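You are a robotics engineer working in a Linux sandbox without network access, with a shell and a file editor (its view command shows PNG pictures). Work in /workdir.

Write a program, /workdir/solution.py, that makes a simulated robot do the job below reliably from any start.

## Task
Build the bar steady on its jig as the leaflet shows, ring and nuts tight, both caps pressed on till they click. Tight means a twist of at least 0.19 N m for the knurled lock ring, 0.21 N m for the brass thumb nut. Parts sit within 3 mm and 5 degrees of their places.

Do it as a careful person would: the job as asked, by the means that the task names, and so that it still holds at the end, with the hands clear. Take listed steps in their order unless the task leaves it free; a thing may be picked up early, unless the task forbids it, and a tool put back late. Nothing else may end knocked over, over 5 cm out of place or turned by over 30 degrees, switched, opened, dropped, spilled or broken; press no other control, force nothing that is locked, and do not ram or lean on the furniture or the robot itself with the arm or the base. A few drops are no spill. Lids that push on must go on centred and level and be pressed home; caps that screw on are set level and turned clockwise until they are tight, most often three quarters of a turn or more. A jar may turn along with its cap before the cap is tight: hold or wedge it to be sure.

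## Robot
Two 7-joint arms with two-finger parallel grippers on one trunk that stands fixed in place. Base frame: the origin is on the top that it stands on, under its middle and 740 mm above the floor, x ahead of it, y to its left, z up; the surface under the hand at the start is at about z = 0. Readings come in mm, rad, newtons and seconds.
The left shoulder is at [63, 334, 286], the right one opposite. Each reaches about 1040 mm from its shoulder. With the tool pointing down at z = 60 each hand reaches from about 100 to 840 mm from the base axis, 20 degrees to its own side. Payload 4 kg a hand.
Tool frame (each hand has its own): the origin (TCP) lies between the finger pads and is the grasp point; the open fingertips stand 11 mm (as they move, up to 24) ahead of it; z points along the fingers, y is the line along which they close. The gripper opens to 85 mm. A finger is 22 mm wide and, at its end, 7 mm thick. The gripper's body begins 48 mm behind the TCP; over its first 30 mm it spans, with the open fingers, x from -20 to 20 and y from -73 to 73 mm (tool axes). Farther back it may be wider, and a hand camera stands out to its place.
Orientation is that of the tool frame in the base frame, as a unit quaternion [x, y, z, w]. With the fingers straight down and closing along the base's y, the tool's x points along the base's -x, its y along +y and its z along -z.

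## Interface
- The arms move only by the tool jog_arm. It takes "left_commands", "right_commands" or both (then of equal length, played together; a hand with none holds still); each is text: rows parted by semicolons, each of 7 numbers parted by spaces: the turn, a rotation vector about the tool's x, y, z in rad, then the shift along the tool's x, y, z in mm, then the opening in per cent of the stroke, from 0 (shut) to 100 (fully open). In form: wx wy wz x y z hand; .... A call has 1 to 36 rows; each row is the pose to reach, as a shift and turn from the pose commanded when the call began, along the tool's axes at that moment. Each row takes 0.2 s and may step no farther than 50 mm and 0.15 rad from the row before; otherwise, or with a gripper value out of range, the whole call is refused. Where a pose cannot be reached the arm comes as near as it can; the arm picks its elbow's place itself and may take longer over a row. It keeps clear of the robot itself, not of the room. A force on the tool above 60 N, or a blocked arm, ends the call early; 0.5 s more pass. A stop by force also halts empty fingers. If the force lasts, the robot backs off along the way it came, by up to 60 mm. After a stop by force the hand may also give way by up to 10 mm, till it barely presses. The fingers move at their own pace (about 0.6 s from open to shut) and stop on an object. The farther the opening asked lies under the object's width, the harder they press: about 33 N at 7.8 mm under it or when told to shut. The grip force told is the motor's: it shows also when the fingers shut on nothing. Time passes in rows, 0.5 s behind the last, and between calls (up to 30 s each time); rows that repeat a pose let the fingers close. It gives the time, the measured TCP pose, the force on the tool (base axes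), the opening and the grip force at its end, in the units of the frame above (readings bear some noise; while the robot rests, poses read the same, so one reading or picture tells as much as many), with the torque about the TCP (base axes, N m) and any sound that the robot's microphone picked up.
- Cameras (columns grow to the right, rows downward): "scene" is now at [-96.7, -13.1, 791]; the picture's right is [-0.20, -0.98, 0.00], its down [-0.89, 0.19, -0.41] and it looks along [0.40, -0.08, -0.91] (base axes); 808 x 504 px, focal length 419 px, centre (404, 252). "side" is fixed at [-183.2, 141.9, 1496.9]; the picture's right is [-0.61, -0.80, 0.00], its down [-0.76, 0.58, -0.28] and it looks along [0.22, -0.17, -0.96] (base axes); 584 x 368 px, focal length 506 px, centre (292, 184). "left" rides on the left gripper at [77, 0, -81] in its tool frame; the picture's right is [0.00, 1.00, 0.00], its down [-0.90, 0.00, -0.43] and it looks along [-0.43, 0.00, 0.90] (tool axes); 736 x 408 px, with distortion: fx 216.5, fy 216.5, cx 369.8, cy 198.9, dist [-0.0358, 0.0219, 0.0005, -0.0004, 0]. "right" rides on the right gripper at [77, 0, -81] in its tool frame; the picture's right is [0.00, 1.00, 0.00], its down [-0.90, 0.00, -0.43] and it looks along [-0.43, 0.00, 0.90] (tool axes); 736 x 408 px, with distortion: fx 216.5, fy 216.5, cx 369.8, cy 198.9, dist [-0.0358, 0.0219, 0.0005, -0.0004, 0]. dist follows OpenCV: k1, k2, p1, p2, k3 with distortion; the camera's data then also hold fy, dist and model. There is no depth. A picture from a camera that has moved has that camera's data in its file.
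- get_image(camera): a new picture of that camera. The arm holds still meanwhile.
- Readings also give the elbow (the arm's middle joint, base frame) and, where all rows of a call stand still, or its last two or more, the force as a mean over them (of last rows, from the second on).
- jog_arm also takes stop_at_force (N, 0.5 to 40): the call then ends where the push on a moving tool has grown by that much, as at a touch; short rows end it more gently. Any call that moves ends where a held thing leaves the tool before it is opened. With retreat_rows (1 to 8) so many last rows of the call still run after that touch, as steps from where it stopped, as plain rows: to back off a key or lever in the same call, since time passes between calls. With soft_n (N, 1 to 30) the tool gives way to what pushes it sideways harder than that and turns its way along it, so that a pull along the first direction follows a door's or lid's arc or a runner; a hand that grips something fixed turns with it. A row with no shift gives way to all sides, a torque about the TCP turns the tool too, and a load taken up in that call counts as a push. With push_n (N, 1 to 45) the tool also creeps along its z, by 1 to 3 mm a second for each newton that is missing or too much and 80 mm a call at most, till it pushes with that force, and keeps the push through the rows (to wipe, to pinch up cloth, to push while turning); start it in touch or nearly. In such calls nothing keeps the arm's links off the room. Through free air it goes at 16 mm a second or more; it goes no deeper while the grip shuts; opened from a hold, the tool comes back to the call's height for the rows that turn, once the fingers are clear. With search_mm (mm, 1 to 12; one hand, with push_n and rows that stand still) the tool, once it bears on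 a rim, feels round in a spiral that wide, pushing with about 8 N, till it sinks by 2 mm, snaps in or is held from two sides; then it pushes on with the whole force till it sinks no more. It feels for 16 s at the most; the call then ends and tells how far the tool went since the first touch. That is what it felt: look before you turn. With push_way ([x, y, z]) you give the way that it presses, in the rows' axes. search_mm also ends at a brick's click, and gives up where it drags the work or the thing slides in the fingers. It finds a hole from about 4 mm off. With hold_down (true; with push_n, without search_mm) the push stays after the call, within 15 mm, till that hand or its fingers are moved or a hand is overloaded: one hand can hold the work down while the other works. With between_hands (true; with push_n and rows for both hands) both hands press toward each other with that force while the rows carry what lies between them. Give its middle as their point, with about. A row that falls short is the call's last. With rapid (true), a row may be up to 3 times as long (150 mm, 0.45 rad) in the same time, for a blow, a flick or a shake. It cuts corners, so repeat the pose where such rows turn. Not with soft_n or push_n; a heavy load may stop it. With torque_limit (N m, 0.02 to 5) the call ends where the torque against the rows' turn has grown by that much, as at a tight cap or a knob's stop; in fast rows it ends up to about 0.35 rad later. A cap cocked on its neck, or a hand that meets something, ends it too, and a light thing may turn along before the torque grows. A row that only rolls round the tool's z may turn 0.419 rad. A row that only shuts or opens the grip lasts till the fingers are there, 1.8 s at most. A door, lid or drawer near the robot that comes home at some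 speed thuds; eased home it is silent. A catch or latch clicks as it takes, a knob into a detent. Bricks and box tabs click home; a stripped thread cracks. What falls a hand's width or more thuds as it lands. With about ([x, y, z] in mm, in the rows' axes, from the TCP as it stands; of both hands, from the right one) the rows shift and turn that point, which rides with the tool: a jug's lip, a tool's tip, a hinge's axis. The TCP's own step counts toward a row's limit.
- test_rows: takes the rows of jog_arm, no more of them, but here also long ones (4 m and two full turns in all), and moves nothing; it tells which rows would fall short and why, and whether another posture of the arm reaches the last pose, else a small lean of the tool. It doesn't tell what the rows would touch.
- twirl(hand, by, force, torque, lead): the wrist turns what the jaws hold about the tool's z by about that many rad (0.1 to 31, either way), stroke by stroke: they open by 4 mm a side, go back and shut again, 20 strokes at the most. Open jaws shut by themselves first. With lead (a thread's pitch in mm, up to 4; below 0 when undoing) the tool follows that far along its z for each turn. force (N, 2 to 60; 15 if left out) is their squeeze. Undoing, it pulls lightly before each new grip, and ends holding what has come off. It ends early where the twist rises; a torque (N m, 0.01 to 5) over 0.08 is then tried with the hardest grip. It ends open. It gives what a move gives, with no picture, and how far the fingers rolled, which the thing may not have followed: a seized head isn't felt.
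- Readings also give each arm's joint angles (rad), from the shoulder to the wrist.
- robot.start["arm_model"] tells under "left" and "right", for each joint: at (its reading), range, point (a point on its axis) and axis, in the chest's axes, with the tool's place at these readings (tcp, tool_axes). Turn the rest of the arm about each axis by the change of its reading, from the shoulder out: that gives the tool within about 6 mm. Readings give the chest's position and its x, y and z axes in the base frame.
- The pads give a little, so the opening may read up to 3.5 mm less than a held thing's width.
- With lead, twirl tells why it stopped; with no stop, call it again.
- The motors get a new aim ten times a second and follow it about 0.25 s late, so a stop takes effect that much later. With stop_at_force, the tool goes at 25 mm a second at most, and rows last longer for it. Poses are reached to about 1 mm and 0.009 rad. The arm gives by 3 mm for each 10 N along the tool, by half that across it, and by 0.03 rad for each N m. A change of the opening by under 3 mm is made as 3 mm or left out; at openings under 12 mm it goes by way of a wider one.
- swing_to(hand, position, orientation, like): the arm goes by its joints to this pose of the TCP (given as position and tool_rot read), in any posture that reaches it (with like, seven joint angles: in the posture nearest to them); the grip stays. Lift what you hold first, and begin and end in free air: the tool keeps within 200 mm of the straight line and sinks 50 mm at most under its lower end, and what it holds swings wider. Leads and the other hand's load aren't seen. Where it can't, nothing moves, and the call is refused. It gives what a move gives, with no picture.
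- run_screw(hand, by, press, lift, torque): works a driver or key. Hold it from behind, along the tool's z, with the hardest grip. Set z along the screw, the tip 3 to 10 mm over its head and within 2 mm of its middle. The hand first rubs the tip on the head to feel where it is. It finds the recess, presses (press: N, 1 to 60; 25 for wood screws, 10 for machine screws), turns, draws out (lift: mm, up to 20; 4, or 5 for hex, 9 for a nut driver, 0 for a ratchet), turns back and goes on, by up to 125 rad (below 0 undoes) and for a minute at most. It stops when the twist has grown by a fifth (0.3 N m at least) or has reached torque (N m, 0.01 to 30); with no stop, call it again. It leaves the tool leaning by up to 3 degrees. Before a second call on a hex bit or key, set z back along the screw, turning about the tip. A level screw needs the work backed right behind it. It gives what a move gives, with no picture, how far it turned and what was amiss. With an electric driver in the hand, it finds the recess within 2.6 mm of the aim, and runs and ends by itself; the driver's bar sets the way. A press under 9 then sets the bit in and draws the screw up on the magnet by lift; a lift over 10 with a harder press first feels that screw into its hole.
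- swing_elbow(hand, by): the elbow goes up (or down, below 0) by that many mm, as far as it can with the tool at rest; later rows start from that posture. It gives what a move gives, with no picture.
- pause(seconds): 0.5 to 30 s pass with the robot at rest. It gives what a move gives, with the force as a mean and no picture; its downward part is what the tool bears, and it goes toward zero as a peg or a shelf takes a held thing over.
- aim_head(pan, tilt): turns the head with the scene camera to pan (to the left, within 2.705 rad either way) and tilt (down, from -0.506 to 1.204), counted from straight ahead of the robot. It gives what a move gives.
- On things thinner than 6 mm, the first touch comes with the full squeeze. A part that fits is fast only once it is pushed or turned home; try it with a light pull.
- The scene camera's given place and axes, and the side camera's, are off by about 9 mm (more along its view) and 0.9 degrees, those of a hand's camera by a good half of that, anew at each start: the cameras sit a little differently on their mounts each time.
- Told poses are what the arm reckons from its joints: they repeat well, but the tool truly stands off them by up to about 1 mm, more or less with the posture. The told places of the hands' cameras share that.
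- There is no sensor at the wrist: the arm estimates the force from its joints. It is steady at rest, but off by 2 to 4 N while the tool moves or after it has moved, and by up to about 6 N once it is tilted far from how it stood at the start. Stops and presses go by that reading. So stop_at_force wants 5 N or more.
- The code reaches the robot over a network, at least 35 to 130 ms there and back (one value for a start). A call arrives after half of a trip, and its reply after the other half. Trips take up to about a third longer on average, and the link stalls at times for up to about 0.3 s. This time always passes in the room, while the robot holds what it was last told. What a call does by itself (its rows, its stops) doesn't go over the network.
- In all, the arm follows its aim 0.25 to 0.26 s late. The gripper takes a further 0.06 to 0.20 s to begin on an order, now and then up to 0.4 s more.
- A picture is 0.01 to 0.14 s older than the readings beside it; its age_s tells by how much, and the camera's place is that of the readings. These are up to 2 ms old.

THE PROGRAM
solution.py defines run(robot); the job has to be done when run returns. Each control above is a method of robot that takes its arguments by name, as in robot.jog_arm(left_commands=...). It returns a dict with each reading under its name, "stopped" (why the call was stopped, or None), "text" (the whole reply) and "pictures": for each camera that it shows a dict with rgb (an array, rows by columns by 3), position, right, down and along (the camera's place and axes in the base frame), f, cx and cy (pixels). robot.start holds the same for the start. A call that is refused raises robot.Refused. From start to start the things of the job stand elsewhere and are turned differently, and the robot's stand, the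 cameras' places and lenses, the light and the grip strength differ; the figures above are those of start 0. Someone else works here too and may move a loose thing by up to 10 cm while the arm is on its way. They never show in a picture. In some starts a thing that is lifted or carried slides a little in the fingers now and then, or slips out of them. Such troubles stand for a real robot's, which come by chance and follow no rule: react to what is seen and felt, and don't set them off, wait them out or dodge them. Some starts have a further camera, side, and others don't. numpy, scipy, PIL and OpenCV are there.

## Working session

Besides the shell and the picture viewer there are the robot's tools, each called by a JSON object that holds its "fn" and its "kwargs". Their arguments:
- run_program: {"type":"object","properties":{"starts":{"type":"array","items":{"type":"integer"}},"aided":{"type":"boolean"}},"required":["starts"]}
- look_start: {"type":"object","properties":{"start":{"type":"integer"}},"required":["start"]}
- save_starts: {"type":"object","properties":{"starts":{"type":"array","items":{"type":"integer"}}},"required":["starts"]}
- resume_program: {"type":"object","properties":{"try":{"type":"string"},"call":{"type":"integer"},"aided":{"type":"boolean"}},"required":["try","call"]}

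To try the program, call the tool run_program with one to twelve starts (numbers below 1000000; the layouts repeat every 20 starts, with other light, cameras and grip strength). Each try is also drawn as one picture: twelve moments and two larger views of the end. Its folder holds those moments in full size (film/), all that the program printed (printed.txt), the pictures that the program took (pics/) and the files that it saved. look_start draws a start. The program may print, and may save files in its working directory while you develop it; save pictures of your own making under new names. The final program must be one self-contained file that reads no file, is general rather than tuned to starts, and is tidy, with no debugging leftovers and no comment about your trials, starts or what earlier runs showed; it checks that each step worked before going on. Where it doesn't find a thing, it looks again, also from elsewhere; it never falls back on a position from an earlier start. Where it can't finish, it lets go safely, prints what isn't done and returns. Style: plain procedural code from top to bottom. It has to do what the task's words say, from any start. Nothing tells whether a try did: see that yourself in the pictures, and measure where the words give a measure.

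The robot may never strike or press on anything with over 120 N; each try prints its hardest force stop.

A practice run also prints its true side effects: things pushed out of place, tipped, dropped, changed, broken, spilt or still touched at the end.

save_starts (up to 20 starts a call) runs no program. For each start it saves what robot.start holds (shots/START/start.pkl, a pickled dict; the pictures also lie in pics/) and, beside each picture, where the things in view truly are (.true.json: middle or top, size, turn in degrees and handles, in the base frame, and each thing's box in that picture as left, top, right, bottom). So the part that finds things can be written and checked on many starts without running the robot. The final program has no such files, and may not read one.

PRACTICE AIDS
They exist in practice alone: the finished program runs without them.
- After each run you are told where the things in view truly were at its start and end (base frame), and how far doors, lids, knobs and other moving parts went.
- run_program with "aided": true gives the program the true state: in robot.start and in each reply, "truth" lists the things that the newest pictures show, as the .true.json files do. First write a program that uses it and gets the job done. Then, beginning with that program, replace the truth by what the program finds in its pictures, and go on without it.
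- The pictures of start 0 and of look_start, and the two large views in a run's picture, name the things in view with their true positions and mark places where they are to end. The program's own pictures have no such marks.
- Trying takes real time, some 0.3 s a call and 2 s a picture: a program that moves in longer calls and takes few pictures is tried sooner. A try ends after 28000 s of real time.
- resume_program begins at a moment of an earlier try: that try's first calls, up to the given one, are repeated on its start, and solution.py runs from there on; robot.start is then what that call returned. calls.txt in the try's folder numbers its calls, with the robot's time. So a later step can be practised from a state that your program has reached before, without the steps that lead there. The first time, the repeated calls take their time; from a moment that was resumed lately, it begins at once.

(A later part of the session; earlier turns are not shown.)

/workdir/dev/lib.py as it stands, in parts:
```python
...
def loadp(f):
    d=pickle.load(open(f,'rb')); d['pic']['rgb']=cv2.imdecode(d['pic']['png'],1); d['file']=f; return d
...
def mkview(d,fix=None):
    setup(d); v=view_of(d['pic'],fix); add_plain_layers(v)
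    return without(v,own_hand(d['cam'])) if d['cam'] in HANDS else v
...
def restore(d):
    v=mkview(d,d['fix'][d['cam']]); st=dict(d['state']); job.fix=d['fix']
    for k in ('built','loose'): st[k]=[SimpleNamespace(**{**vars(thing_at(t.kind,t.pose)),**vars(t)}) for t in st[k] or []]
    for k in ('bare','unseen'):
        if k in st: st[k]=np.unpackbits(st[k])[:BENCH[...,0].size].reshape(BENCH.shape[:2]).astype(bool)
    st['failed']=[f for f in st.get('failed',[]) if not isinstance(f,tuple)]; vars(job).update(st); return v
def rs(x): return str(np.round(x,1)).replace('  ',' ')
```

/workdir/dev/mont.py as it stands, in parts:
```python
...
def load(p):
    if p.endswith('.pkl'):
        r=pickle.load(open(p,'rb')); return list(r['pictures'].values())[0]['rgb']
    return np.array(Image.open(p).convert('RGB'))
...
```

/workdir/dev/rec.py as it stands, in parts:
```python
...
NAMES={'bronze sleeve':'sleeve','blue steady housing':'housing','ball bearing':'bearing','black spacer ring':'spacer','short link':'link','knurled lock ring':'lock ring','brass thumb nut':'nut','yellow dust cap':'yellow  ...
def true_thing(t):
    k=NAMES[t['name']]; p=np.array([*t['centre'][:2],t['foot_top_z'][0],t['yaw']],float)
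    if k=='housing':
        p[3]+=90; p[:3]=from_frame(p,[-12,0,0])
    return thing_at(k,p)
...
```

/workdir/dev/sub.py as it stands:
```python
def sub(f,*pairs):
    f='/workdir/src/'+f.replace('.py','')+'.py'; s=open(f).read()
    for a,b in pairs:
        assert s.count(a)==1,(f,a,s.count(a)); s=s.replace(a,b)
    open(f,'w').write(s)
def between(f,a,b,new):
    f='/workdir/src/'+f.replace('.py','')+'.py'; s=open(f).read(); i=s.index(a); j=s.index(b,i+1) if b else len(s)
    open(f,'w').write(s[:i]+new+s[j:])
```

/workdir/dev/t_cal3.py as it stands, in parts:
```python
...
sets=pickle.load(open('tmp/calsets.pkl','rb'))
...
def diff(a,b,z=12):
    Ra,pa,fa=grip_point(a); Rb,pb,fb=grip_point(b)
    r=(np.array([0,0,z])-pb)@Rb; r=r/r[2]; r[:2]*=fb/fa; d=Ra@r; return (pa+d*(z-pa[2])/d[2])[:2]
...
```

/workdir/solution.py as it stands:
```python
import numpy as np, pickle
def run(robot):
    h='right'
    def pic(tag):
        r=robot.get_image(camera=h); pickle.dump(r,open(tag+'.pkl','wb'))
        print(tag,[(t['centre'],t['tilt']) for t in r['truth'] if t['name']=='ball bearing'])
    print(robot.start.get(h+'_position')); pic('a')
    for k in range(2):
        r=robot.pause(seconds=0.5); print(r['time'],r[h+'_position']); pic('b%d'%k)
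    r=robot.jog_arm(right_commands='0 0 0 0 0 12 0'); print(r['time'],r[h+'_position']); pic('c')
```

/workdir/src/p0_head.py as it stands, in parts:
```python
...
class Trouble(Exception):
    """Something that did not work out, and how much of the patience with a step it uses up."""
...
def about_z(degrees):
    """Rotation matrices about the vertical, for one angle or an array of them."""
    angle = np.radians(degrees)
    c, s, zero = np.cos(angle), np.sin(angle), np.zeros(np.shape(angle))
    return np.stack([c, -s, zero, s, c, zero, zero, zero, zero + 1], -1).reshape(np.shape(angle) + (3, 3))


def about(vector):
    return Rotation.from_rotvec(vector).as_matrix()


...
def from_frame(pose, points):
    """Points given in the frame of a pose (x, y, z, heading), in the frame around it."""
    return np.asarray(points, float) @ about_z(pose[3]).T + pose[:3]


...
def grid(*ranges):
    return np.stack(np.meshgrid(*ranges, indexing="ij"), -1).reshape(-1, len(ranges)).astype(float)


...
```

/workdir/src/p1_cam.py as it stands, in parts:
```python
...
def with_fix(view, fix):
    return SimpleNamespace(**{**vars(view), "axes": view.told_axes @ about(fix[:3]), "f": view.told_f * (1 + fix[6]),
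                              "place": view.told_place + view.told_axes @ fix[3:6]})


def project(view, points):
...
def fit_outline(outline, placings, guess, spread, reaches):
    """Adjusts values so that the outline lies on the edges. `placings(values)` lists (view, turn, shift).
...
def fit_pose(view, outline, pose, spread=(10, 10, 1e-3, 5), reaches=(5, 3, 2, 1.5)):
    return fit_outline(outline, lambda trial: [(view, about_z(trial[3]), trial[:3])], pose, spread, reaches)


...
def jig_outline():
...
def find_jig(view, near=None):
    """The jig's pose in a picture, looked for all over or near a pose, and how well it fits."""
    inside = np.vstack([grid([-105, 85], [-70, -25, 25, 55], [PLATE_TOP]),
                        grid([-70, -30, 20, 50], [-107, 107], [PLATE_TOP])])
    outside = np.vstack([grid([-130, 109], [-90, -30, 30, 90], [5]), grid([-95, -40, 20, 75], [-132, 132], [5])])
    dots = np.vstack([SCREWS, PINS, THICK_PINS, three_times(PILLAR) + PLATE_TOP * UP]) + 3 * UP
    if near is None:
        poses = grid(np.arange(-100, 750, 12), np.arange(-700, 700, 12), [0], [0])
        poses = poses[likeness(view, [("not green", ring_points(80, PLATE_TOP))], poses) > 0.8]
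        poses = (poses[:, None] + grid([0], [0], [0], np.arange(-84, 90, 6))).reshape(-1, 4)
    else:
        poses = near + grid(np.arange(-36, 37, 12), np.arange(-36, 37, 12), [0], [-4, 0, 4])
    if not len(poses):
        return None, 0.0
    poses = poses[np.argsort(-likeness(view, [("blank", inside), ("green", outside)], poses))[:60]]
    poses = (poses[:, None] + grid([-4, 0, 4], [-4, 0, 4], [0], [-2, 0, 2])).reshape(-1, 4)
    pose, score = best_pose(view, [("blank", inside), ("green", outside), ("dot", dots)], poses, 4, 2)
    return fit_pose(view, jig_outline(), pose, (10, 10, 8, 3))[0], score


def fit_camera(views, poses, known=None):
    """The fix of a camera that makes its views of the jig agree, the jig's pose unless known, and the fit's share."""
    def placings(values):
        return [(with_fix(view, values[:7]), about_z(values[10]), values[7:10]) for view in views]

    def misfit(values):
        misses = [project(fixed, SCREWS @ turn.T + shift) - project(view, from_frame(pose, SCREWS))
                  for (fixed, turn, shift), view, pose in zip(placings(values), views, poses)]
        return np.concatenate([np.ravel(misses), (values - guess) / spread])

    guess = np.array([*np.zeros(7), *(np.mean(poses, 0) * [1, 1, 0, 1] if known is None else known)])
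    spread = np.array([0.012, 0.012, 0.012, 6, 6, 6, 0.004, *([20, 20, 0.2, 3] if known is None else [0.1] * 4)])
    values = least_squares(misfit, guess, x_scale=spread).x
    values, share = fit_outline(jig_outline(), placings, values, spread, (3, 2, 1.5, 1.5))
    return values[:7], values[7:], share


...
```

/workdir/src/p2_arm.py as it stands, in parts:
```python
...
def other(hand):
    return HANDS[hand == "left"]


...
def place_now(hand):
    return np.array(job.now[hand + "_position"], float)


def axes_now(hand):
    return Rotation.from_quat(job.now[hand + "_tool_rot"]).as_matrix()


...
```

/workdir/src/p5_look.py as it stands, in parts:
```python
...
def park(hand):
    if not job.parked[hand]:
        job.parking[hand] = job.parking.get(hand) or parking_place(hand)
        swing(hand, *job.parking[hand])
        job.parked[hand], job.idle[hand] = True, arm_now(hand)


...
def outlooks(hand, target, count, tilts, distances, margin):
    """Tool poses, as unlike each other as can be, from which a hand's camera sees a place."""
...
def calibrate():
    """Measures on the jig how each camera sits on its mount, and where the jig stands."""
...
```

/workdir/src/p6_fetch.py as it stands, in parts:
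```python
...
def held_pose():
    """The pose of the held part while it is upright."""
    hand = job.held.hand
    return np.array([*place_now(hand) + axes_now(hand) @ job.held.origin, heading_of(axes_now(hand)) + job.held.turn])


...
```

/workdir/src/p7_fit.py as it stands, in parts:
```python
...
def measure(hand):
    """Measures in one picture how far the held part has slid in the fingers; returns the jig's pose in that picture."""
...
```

View /workdir/tmp/a.png

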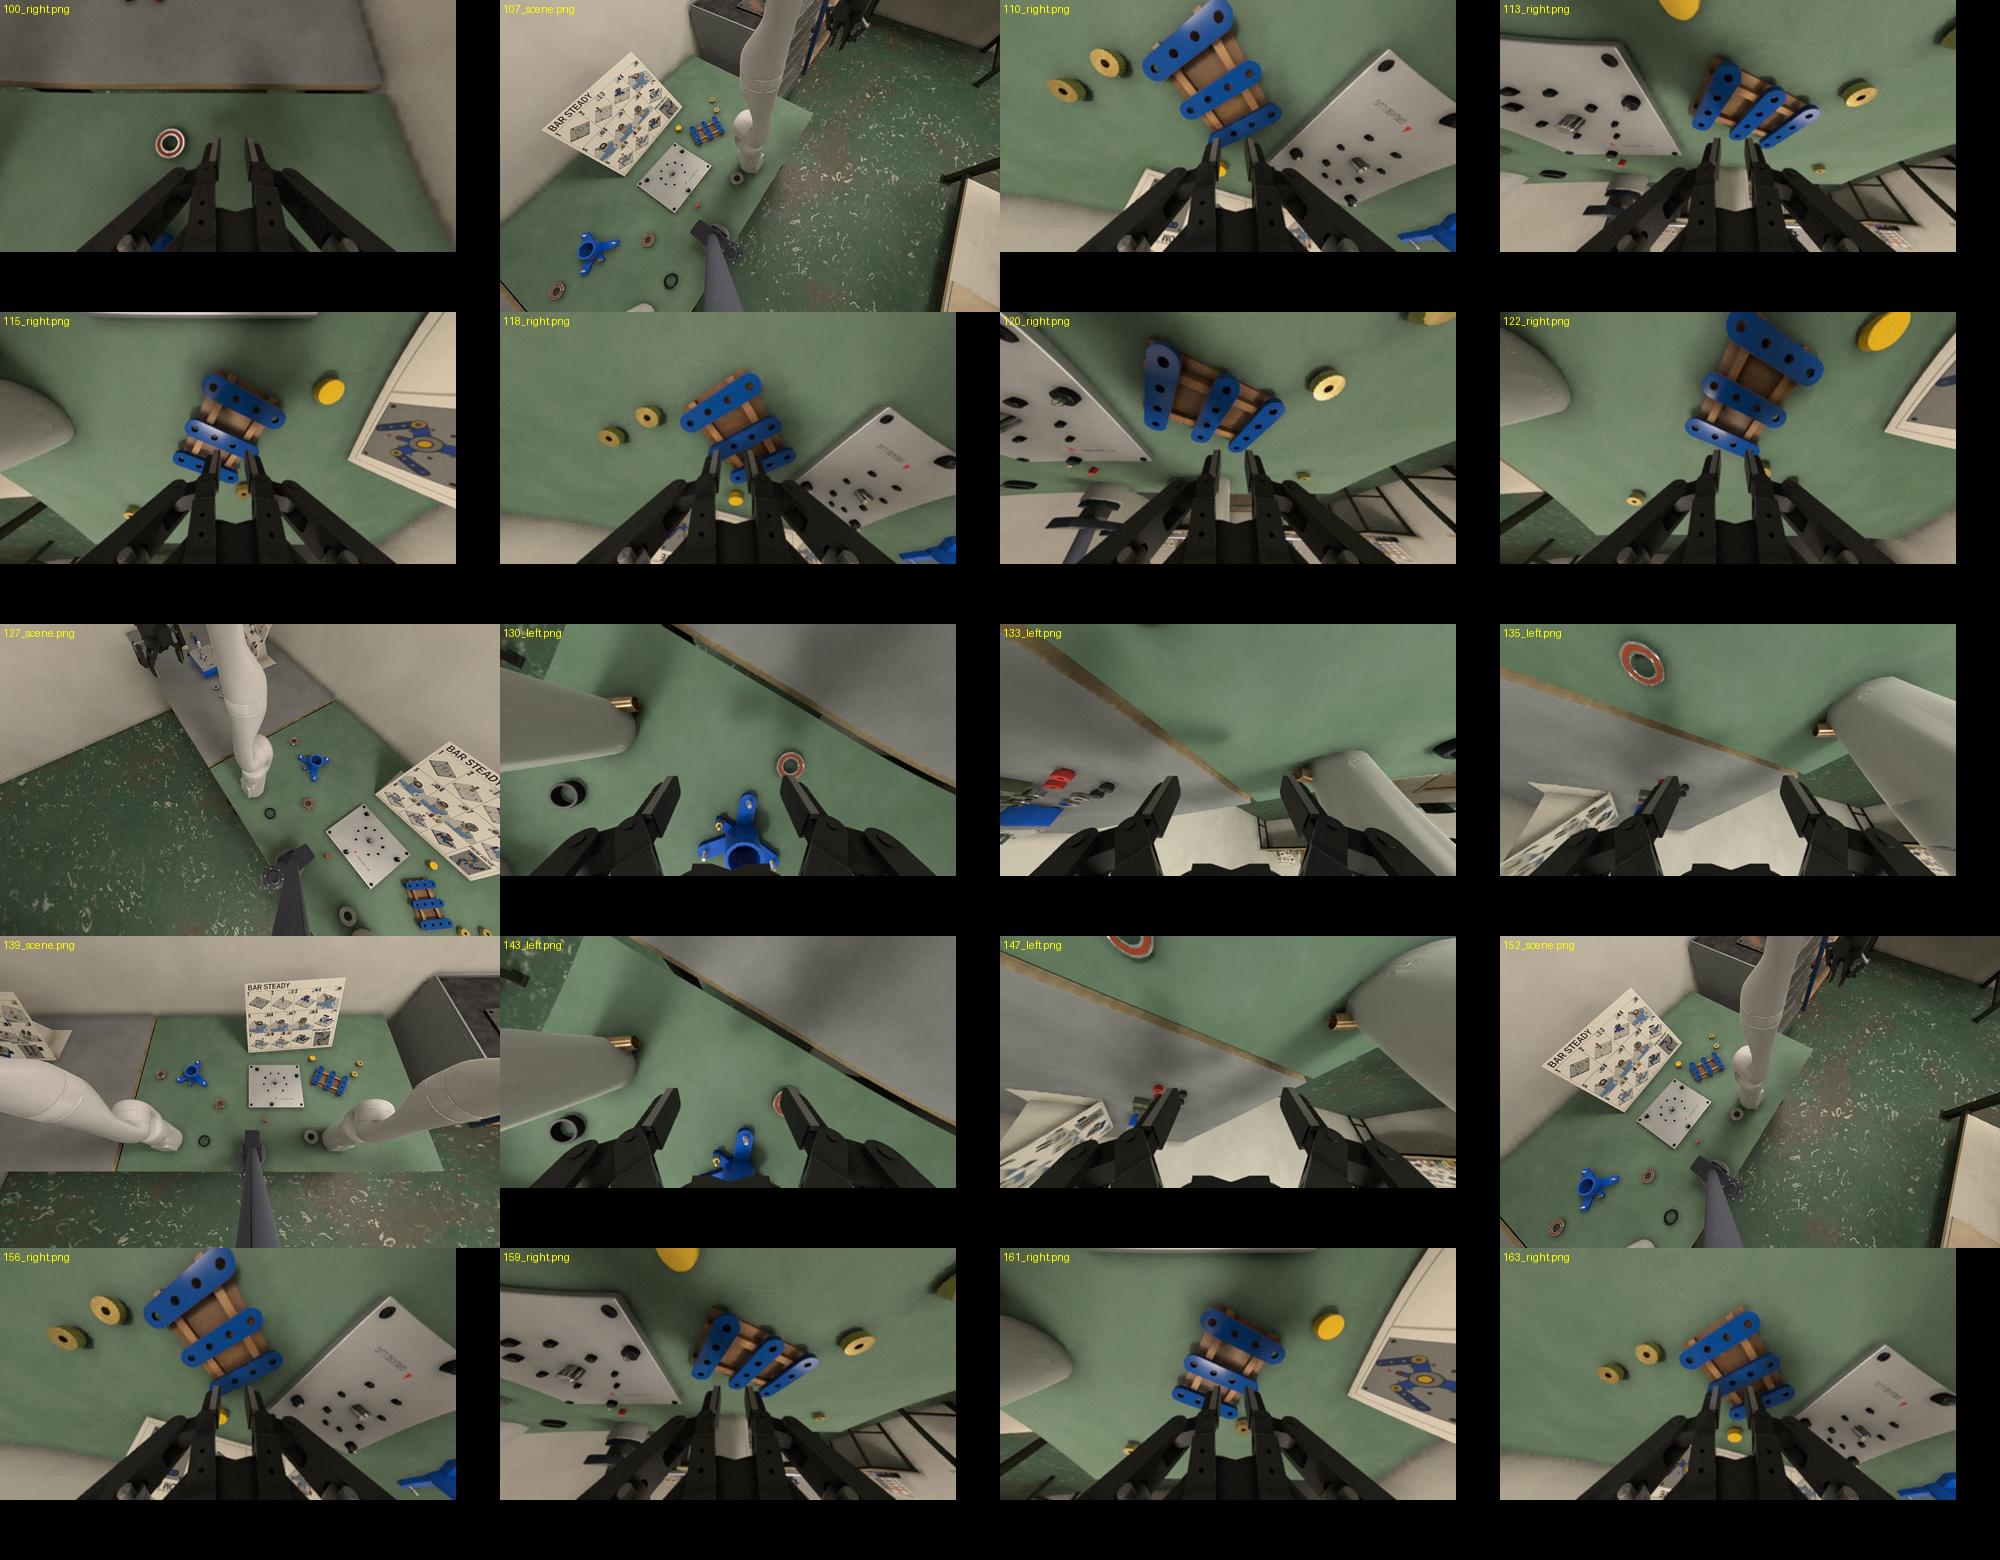

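```bash
cd /workdir; cat > tmp/e.py <<'E'
exec(open('dev/sub.py').read())
sub('p1_cam',
("""    poses = (poses[:, None] + grid([-4, 0, 4], [-4, 0, 4], [0], [-2, 0, 2])).reshape(-1, 4)
""","""    poses = (poses[:, None] + grid([-4, 0, 4], [-4, 0, 4], [-14, -7, 0, 7, 14], [-2, 0, 2])).reshape(-1, 4)
"""),
('''def fit_camera(views, poses, known=None):
    """The fix of a camera that makes its views of the jig agree, the jig's pose unless known, and the fit's share."""
    def placings(values):
        return [(with_fix(view, values[:7]), about_z(values[10]), values[7:10]) for view in views]

    def misfit(values):
        misses = [project(fixed, SCREWS @ turn.T + shift) - project(view, from_frame(pose, SCREWS))
                  for (fixed, turn, shift), view, pose in zip(placings(values), views, poses)]
        return np.concatenate([np.ravel(misses), (values - guess) / spread])

    guess = np.array([*np.zeros(7), *(np.mean(poses, 0) * [1, 1, 0, 1] if known is None else known)])
    spread = np.array([0.012, 0.012, 0.012, 6, 6, 6, 0.004, *([20, 20, 0.2, 3] if known is None else [0.1] * 4)])
    values = least_squares(misfit, guess, x_scale=spread).x
    values, share = fit_outline(jig_outline(), placings, values, spread, (3, 2, 1.5, 1.5))
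    return values[:7], values[7:], share
''','''def fit_camera(views, jig, doubt):
    """The fix of a camera that makes its views of the jig agree, the jig's pose, and the fit's share. The jig stands
    within about `doubt` of the given pose. Each round finds it anew in the views as they have been fixed so far."""
    def placings(values):
        return [(with_fix(view, values[:7]), about_z(values[10]), values[7:10]) for view in views]

    def misfit(values):
        misses = [(project(view, SCREWS @ turn.T + shift) - pixels) * weight
                  for (view, turn, shift), (pixels, weight) in zip(placings(values), screws)]
        return np.concatenate([np.ravel(misses), (values - guess) / spread])

    values = guess = np.array([*np.zeros(7), *jig])
    spread = np.array([0.012, 0.012, 0.012, 6, 6, 6, 0.004, doubt, doubt, 0.2, doubt / 7])
    for _ in range(3):
        found = [(view, *find_jig(view, values[7:])) for view, _, _ in placings(values)]
        screws = [(project(view, from_frame(pose, SCREWS)), score ** 6) for view, pose, score in found]
        values = least_squares(misfit, values, x_scale=spread).x
        values, share = fit_outline(jig_outline(), placings, values, spread, (3, 2, 1.5, 1.5))
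    return values[:7], values[7:], share
'''))
E
python3 tmp/e.py; cat > dev/t_cal4.py <<'E'
# synthetic mount errors on the logged calibration pictures
exec(open('dev/t_cal3.py').read().split("if __name__")[0])
res=pickle.load(open('tmp/calres.pkl','rb')); rng=np.random.default_rng(int(sys.argv[1])); K=float(sys.argv[2])
for s,h,E in sets[int(sys.argv[1])%2::2]:
    E=[loadp(f) for f in E]; V=[mkview(d) for d in E]; fix0,jig0,share0=res[s,h]
    err=np.array([*rng.normal(0,np.radians(0.4)*K,3),*rng.normal(0,[3.5*K,3.5*K,6.5*K]),0])
    W=[]
    for v in V:
        t=with_fix(v,fix0); A=t.axes@about(err[:3]).T
        W.append(with_fix(SimpleNamespace(**{**vars(v),'told_axes':A,'told_place':t.place-A@err[3:6]}),np.zeros(7)))
    err[6]=fix0[6]; near=jig0*[1,1,0,1]+rng.normal(0,[9*K,9*K,0,0.7*K]); t0=time.time()
    fix,jig,share=fit_camera(W,near,20)
    print('%.2f'%np.linalg.norm(diff(fix,err)),s,h[0],len(W),'%.2f %.2f'%(share,share0),rs(err[3:6]),rs(fix[3:6]-err[3:6]),rs(jig-jig0),'%.1fs'%(time.time()-t0),flush=True)
E
(python3 dev/t_cal4.py 0 1.6 > tmp/c0.txt & python3 dev/t_cal4.py 1 1.6 > tmp/c1.txt; wait); cat tmp/c0.txt tmp/c1.txt | sort -n -r | head -12;  cat tmp/c0.txt tmp/c1.txt | sort -k5 -n | head -8
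```

```text
0.13 84 l 5 0.87 0.88 [-2.8 1.8 -2.7] [-0.1 0. -0.1] [ 0. -0.  0.  0.2] 0.7s
0.13 52 l 5 0.95 0.95 [-7.5 -5.5 -0.2] [ 0.1 -0.1 0. ] [-0.  0. -0. -0.1] 0.7s
0.10 22 r 5 0.95 0.95 [ 4. -2.3 2.8] [-0.1 -0. -0. ] [-0.  0. -0.  0.1] 0.7s
0.10 0 l 5 0.94 0.94 [ 2.3 -7.  1.8] [-0.1 0. -0. ] [ 0. -0.  0.  0.1] 0.7s
0.09 64 r 5 0.91 0.91 [ 3.5 14.3 -10.4] [ 0. -0.  0.1] [-0.  0. -0. -0.1] 0.7s
0.07 56 r 5 0.96 0.96 [ -5.8  0.2 -14.2] [0.1 0. 0. ] [ 0. -0.  0. -0.1] 0.7s
0.07 28 l 5 0.95 0.96 [11.9 -7.5 9.6] [ 0. 0. -0.] [ 0. -0.  0. -0.1] 0.7s
0.07 25 l 5 0.95 0.95 [ 3. -0.9 11.2] [-0.1 -0.  0. ] [-0.1 0.1 0.  0.2] 0.7s
0.06 79 l 5 0.98 0.98 [ -2.9 -0.1 -15.4] [ 0. -0.  0.1] [ 0.  0. -0. -0.1] 0.7s
0.06 47 l 5 0.89 0.89 [ 4.2 -5.4 5.8] [-0. 0. -0.] [-0. -0.  0.  0.1] 0.7s
0.06 45 l 5 0.96 0.96 [-6.2 5.8 1.8] [-0.1 0. -0. ] [-0.  0.  0.  0.1] 0.7s
0.06 4 r 5 0.99 0.99 [-6. -6.7 11.5] [ 0.1 0. -0.1] [-0.  0.  0. -0.1] 0.7s
0.06 15 l 5 0.76 0.76 [-2.7 9.9 2.1] [-0.5 0. -0. ] [-0.  0.1 -0.  0.3] 0.7s
0.03 6 l 5 0.83 0.82 [ -3.8  6.4 -19.6] [ 0. -0.  0.1] [-0. 0. -0. -0.] 0.7s
0.02 63 l 5 0.85 0.86 [ 3.2 -1.1 5.9] [ 0. -0. 0.] [-0. -0. -0. -0.1] 0.7s
0.05 64 l 5 0.86 0.86 [-8. -0.8 -8. ] [ 0.1 -0.  0.1] [-0. -0. -0. -0.1] 0.7s
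0.13 84 l 5 0.87 0.88 [-2.8 1.8 -2.7] [-0.1 0. -0.1] [ 0. -0.  0.  0.2] 0.7s
0.02 13 l 5 0.88 0.87 [-1.3 4.1 -5.3] [ 0. -0. 0.] [ 0. -0. -0. -0.] 0.7s
0.03 14 l 5 0.88 0.88 [12.8 1.6 7.9] [-0.1 -0. -0.1] [ 0. 0. -0. 0.] 0.7s
0.04 15 r 5 0.88 0.88 [-9. 10.1 -6.3] [-0.1 -0.  0.1] [-0.  0. -0.  0.1] 0.7s
```

```bash
cd /workdir && cat > tmp/e.py <<'E'
exec(open('dev/sub.py').read())
between('p5_look','def calibrate():',None,'''def calibrate():
    """Measures on the jig how each camera sits on its mount, and where the jig stands."""
    fits = []
    for hand in HANDS:
        park(other(hand))
        views = []
        for _, place, axes in outlooks(hand, job.jig[:3], 5, [-20, 0, 20], [130, 210], 35):
            with suppress(Trouble):
                go(hand, place, axes)
                views.append(picture(hand))
        if views:
            job.fix[hand], pose, share = fit_camera(views, job.jig, 20)
            trace("camera", hand, fix=job.fix[hand], jig=pose, share=share)
            if share < 0.55:
                raise Trouble(f"the {hand} camera's pictures of the jig do not agree", 5)
            fits.append((len(views) * share, pose))
    if not fits:
        raise Trouble("neither hand's camera gets to see the jig")
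    job.jig = max(fits, key=lambda fit: fit[0])[1]
    for hand in HANDS:
        park(hand)
    fix, _, share = fit_camera([picture("scene")], job.jig, 0.1)
    trace("camera", "scene", fix=fix, share=share)
    if share > 0.5:
        job.fix["scene"] = fix


''')
E
python3 tmp/e.py; (python3 dev/t_cal4.py 2 2.5 > tmp/c0.txt & python3 dev/t_cal4.py 3 2.5 > tmp/c1.txt; wait); cat tmp/c0.txt tmp/c1.txt | sort -n -r | head -5
cat > dev/t_align.py <<'E'
# error of (held part - jig) as measured, against the truth, in tool axes (x ahead to camera, y across)
exec(open('dev/lib.py').read())
res=pickle.load(open('tmp/calres.pkl','rb')); rows=[]
for run in sorted(glob.glob('runs/0*_start*')):
    if int(run[5:8])<26: continue
    s=int(run.split('start')[1])
    for f in sorted(glob.glob(run+'/p*.pkl')):
        d=pickle.load(open(f,'rb'))
        if not d['tag'].startswith('measure') or not d['truth']: continue
        d=loadp(f); v=restore(d); h=d['cam']; held=job.held
        if held.grasp[1] or held.lean: continue
        T=[t for t in d['truth'] if NAMES.get(t['name'])==held.kind]
        if not T: continue
        t=min(T,key=lambda t:np.linalg.norm(np.array(t['centre'])-place_now(h)))
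        if t['tilt'] not in (0,1,179,180) or np.linalg.norm(np.array(t['centre'])-place_now(h))>70: continue
        tp=true_thing(t).pose
        picture=lambda c:v
        def trace(*a,**k): pass
        jig=measure(h); A=held_pose(); part=KINDS[held.kind]
        B,sh=fit_pose(v,part.outline,A,(1.5,1.5,1.5,1 if part.period else 1e-3),(2,1.5,1.5))
        rows.append(dict(run=run[5:],f=f[-7:-4],s=s,kind=held.kind,h=h,A=A,B=B,sh=sh,jig=jig,true=tp,axes=axes_now(h),jig0=job.jig))
pickle.dump(rows,open('tmp/align.pkl','wb')); print(len(rows))
E
python3 dev/t_align.py; python3 - <<'E'
import pickle,numpy as np
np.set_printoptions(precision=2,suppress=True,linewidth=200)
R=pickle.load(open('/workdir/tmp/align.pkl','rb'))
J={}
for r in R: J.setdefault(r['s']%20,[]).append(r['jig0'])
for k in sorted(J): print(k,np.median(J[k],0))
E
```

```text
18.02 43 r 5 0.14 0.94 [ 3.1 -6. 17.9] [ -3.7  5.4 -16.6] [ 9.7 -78.7  0.  0.1] 0.8s
7.25 62 r 5 0.37 0.97 [ 9.8 11.1 -31.7] [-11.3  5.9 61.9] [14.5 -4.9 0.1 -4.2] 0.8s
0.26 0 l 5 0.94 0.94 [ 1.8 -12.4  2.1] [-0.2 0.1 -0.1] [ 0. -0.  0.  0.3] 0.7s
0.18 6 l 5 0.82 0.82 [ 5.5 -7. -12.4] [ 0. -0.1 0.1] [-0. -0. -0. -0.1] 0.7s
0.17 13 l 5 0.87 0.87 [ 2.5 -12.3 18.9] [-0.2 0.1 -0.3] [0. 0. 0. 0.1] 0.7sTraceback (most recent call last):
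  File "/workdir/dev/t_align.py", line 11, in <module>
    if held.grasp[1] or held.lean: continue
       ^^^^^^^^^^
AttributeError: 'types.SimpleNamespace' object has no attribute 'grasp'
Traceback (most recent call last):
  File "<stdin>", line 3, in <module>
FileNotFoundError: [Errno 2] No such file or directory: '/workdir/tmp/align.pkl'
```

```bash
cd /workdir && sed -i 's/if held.grasp\[1\] or held.lean: continue/if abs(axes_now(h)[2,2])<0.99 or held.lean: continue/' dev/t_align.py && python3 dev/t_align.py; python3 - <<'E'
import pickle,numpy as np
np.set_printoptions(precision=2,suppress=True,linewidth=200)
R=pickle.load(open('/workdir/tmp/align.pkl','rb'))
J={}
for r in R: J.setdefault(r['s']%20,[]).append(r['jig0'])
for k in sorted(J): print(k,np.median(J[k],0))
E
```

```text
365
0 [ 311.94 -104.77    0.12   -0.  ]
1 [ 262.26 -105.18    0.12    0.13]
2 [ 311.88 -104.48   -0.     -0.35]
3 [ 312.28 -105.51    0.26    0.01]
4 [ 262.   -154.92   -0.08   -0.27]
5 [ 312.   -204.9    -0.07   -0.14]
6 [ 311.72 -104.18   -0.26   -0.18]
7 [ 311.33 -104.47    0.14    0.04]
8 [ 311.84 -205.57    0.56   -0.12]
9 [ 312.64 -204.13   -0.03   -0.25]
10 [ 312.1  -104.75    0.19   -0.41]
12 [ 312.23 -104.41    0.04    0.17]
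13 [287.55 128.83   0.4  -44.96]
14 [ 311.92 -105.52    0.24    0.09]
16 [ 312.07 -104.97    0.14    0.14]
17 [ 311.89 -104.48    0.24   -0.02]
18 [211.43 194.27  -0.45  -0.05]
19 [ 311.76 -153.83    0.27   -0.32]
```

```bash
cd /workdir && cat > dev/t_align2.py <<'E'
import pickle,numpy as np
np.set_printoptions(precision=2,suppress=True,linewidth=200)
R=pickle.load(open('/workdir/tmp/align.pkl','rb'))
def tj(r):
    j=r['jig0'][:2]
    return np.array([287.5,129.0]) if r['s']%20==13 else np.round((j-[312,-105])/50)*50+[312,-105]
for kind in ['sleeve','housing','bearing','spacer','lock ring','link','nut','red cap','yellow cap']:
    Q=[r for r in R if r['kind']==kind and r['s']%20!=13]
    out=kind.ljust(11)+str(len(Q))
    for name,g in (('A',lambda r:r['A'][:2]-r['jig'][:2]),('B',lambda r:r['B'][:2]-r['jig'][:2]),('AB',lambda r:(r['A'][:2]+r['B'][:2])/2-r['jig'][:2]),('A0',lambda r:r['A'][:2]-r['jig0'][:2])):
        E=np.array([np.append(g(r)-(r['true'][:2]-tj(r)),0)@r['axes'] for r in Q])[:,:2]
        out+='  %s m%s s%s mx%.1f'%(name,E.mean(0),E.std(0),np.linalg.norm(E,axis=1).max())
    print(out)
E
python3 dev/t_align2.py
```

```text
sleeve     34  A m[0.25 0.  ] s[0.78 0.45] mx3.0  B m[ 0.43 -0.04] s[0.67 0.39] mx3.0  AB m[ 0.34 -0.02] s[0.71 0.37] mx3.0  A0 m[0.43 0.06] s[0.76 0.59] mx2.2
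housing    36  A m[-0.52  0.21] s[0.72 0.94] mx2.6  B m[-0.05  0.17] s[0.5  0.86] mx1.7  AB m[-0.29  0.19] s[0.55 0.88] mx1.8  A0 m[-0.37  0.32] s[0.77 1.05] mx2.9
bearing    60  A m[-0.12 -0.04] s[0.51 0.64] mx1.8  B m[ 0.17 -0.05] s[0.51 0.38] mx1.4  AB m[ 0.03 -0.05] s[0.46 0.48] mx1.5  A0 m[ 0.07 -0.03] s[0.72 0.64] mx2.3
spacer     30  A m[0.22 0.07] s[0.47 0.53] mx1.4  B m[0.15 0.03] s[0.42 0.4 ] mx1.3  AB m[0.19 0.05] s[0.4  0.44] mx1.1  A0 m[0.45 0.11] s[0.62 0.53] mx1.8
lock ring  23  A m[ 0.02 -0.06] s[0.56 0.53] mx1.3  B m[-0.13 -0.17] s[0.45 0.33] mx1.0  AB m[-0.06 -0.11] s[0.45 0.39] mx1.0  A0 m[0.19 0.06] s[0.66 0.53] mx1.5
link       65  A m[-0.23 -0.04] s[0.58 0.55] mx1.8  B m[-0.11 -0.06] s[0.59 0.4 ] mx1.6  AB m[-0.17 -0.05] s[0.55 0.45] mx1.6  A0 m[0.27 0.06] s[0.57 0.52] mx1.6
nut        60  A m[-0.09  0.09] s[0.63 0.51] mx1.8  B m[-0.27 -0.01] s[0.53 0.42] mx1.6  AB m[-0.18  0.04] s[0.56 0.42] mx1.5  A0 m[0.15 0.08] s[0.57 0.57] mx1.8
red cap    23  A m[-0.08  0.04] s[0.72 0.8 ] mx1.9  B m[-0.21  0.02] s[0.52 0.69] mx1.6  AB m[-0.14  0.03] s[0.61 0.72] mx1.7  A0 m[ 0.19 -0.12] s[0.62 0.73] mx2.3
yellow cap 21  A m[-0.16  0.19] s[0.46 0.37] mx1.4  B m[-0.18  0.11] s[0.46 0.31] mx1.4  AB m[-0.17  0.15] s[0.43 0.29] mx1.2  A0 m[0.2  0.21] s[0.49 0.56] mx1.6
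```

```bash
cd /workdir; wc -l src/*.py; cat dev/build.sh
```

```text
   105 src/p0_head.py
   293 src/p1_cam.py
   268 src/p2_arm.py
   435 src/p3_parts.py
   267 src/p5_look.py
   308 src/p6_fetch.py
   267 src/p7_fit.py
    74 src/p8_run.py
  2017 total
#!/bin/bash
# build.sh [main]  -> solution.py  (no argument: the final file, without the trace lines)
cd /workdir
if [ -z "$1" ]; then cat src/p*.py | grep -v '^ *trace(' > solution.py; else cat src/p*.py dev/rec.py dev/$1.py > solution.py; fi
python3 -m py_compile solution.py && wc -l solution.py
```

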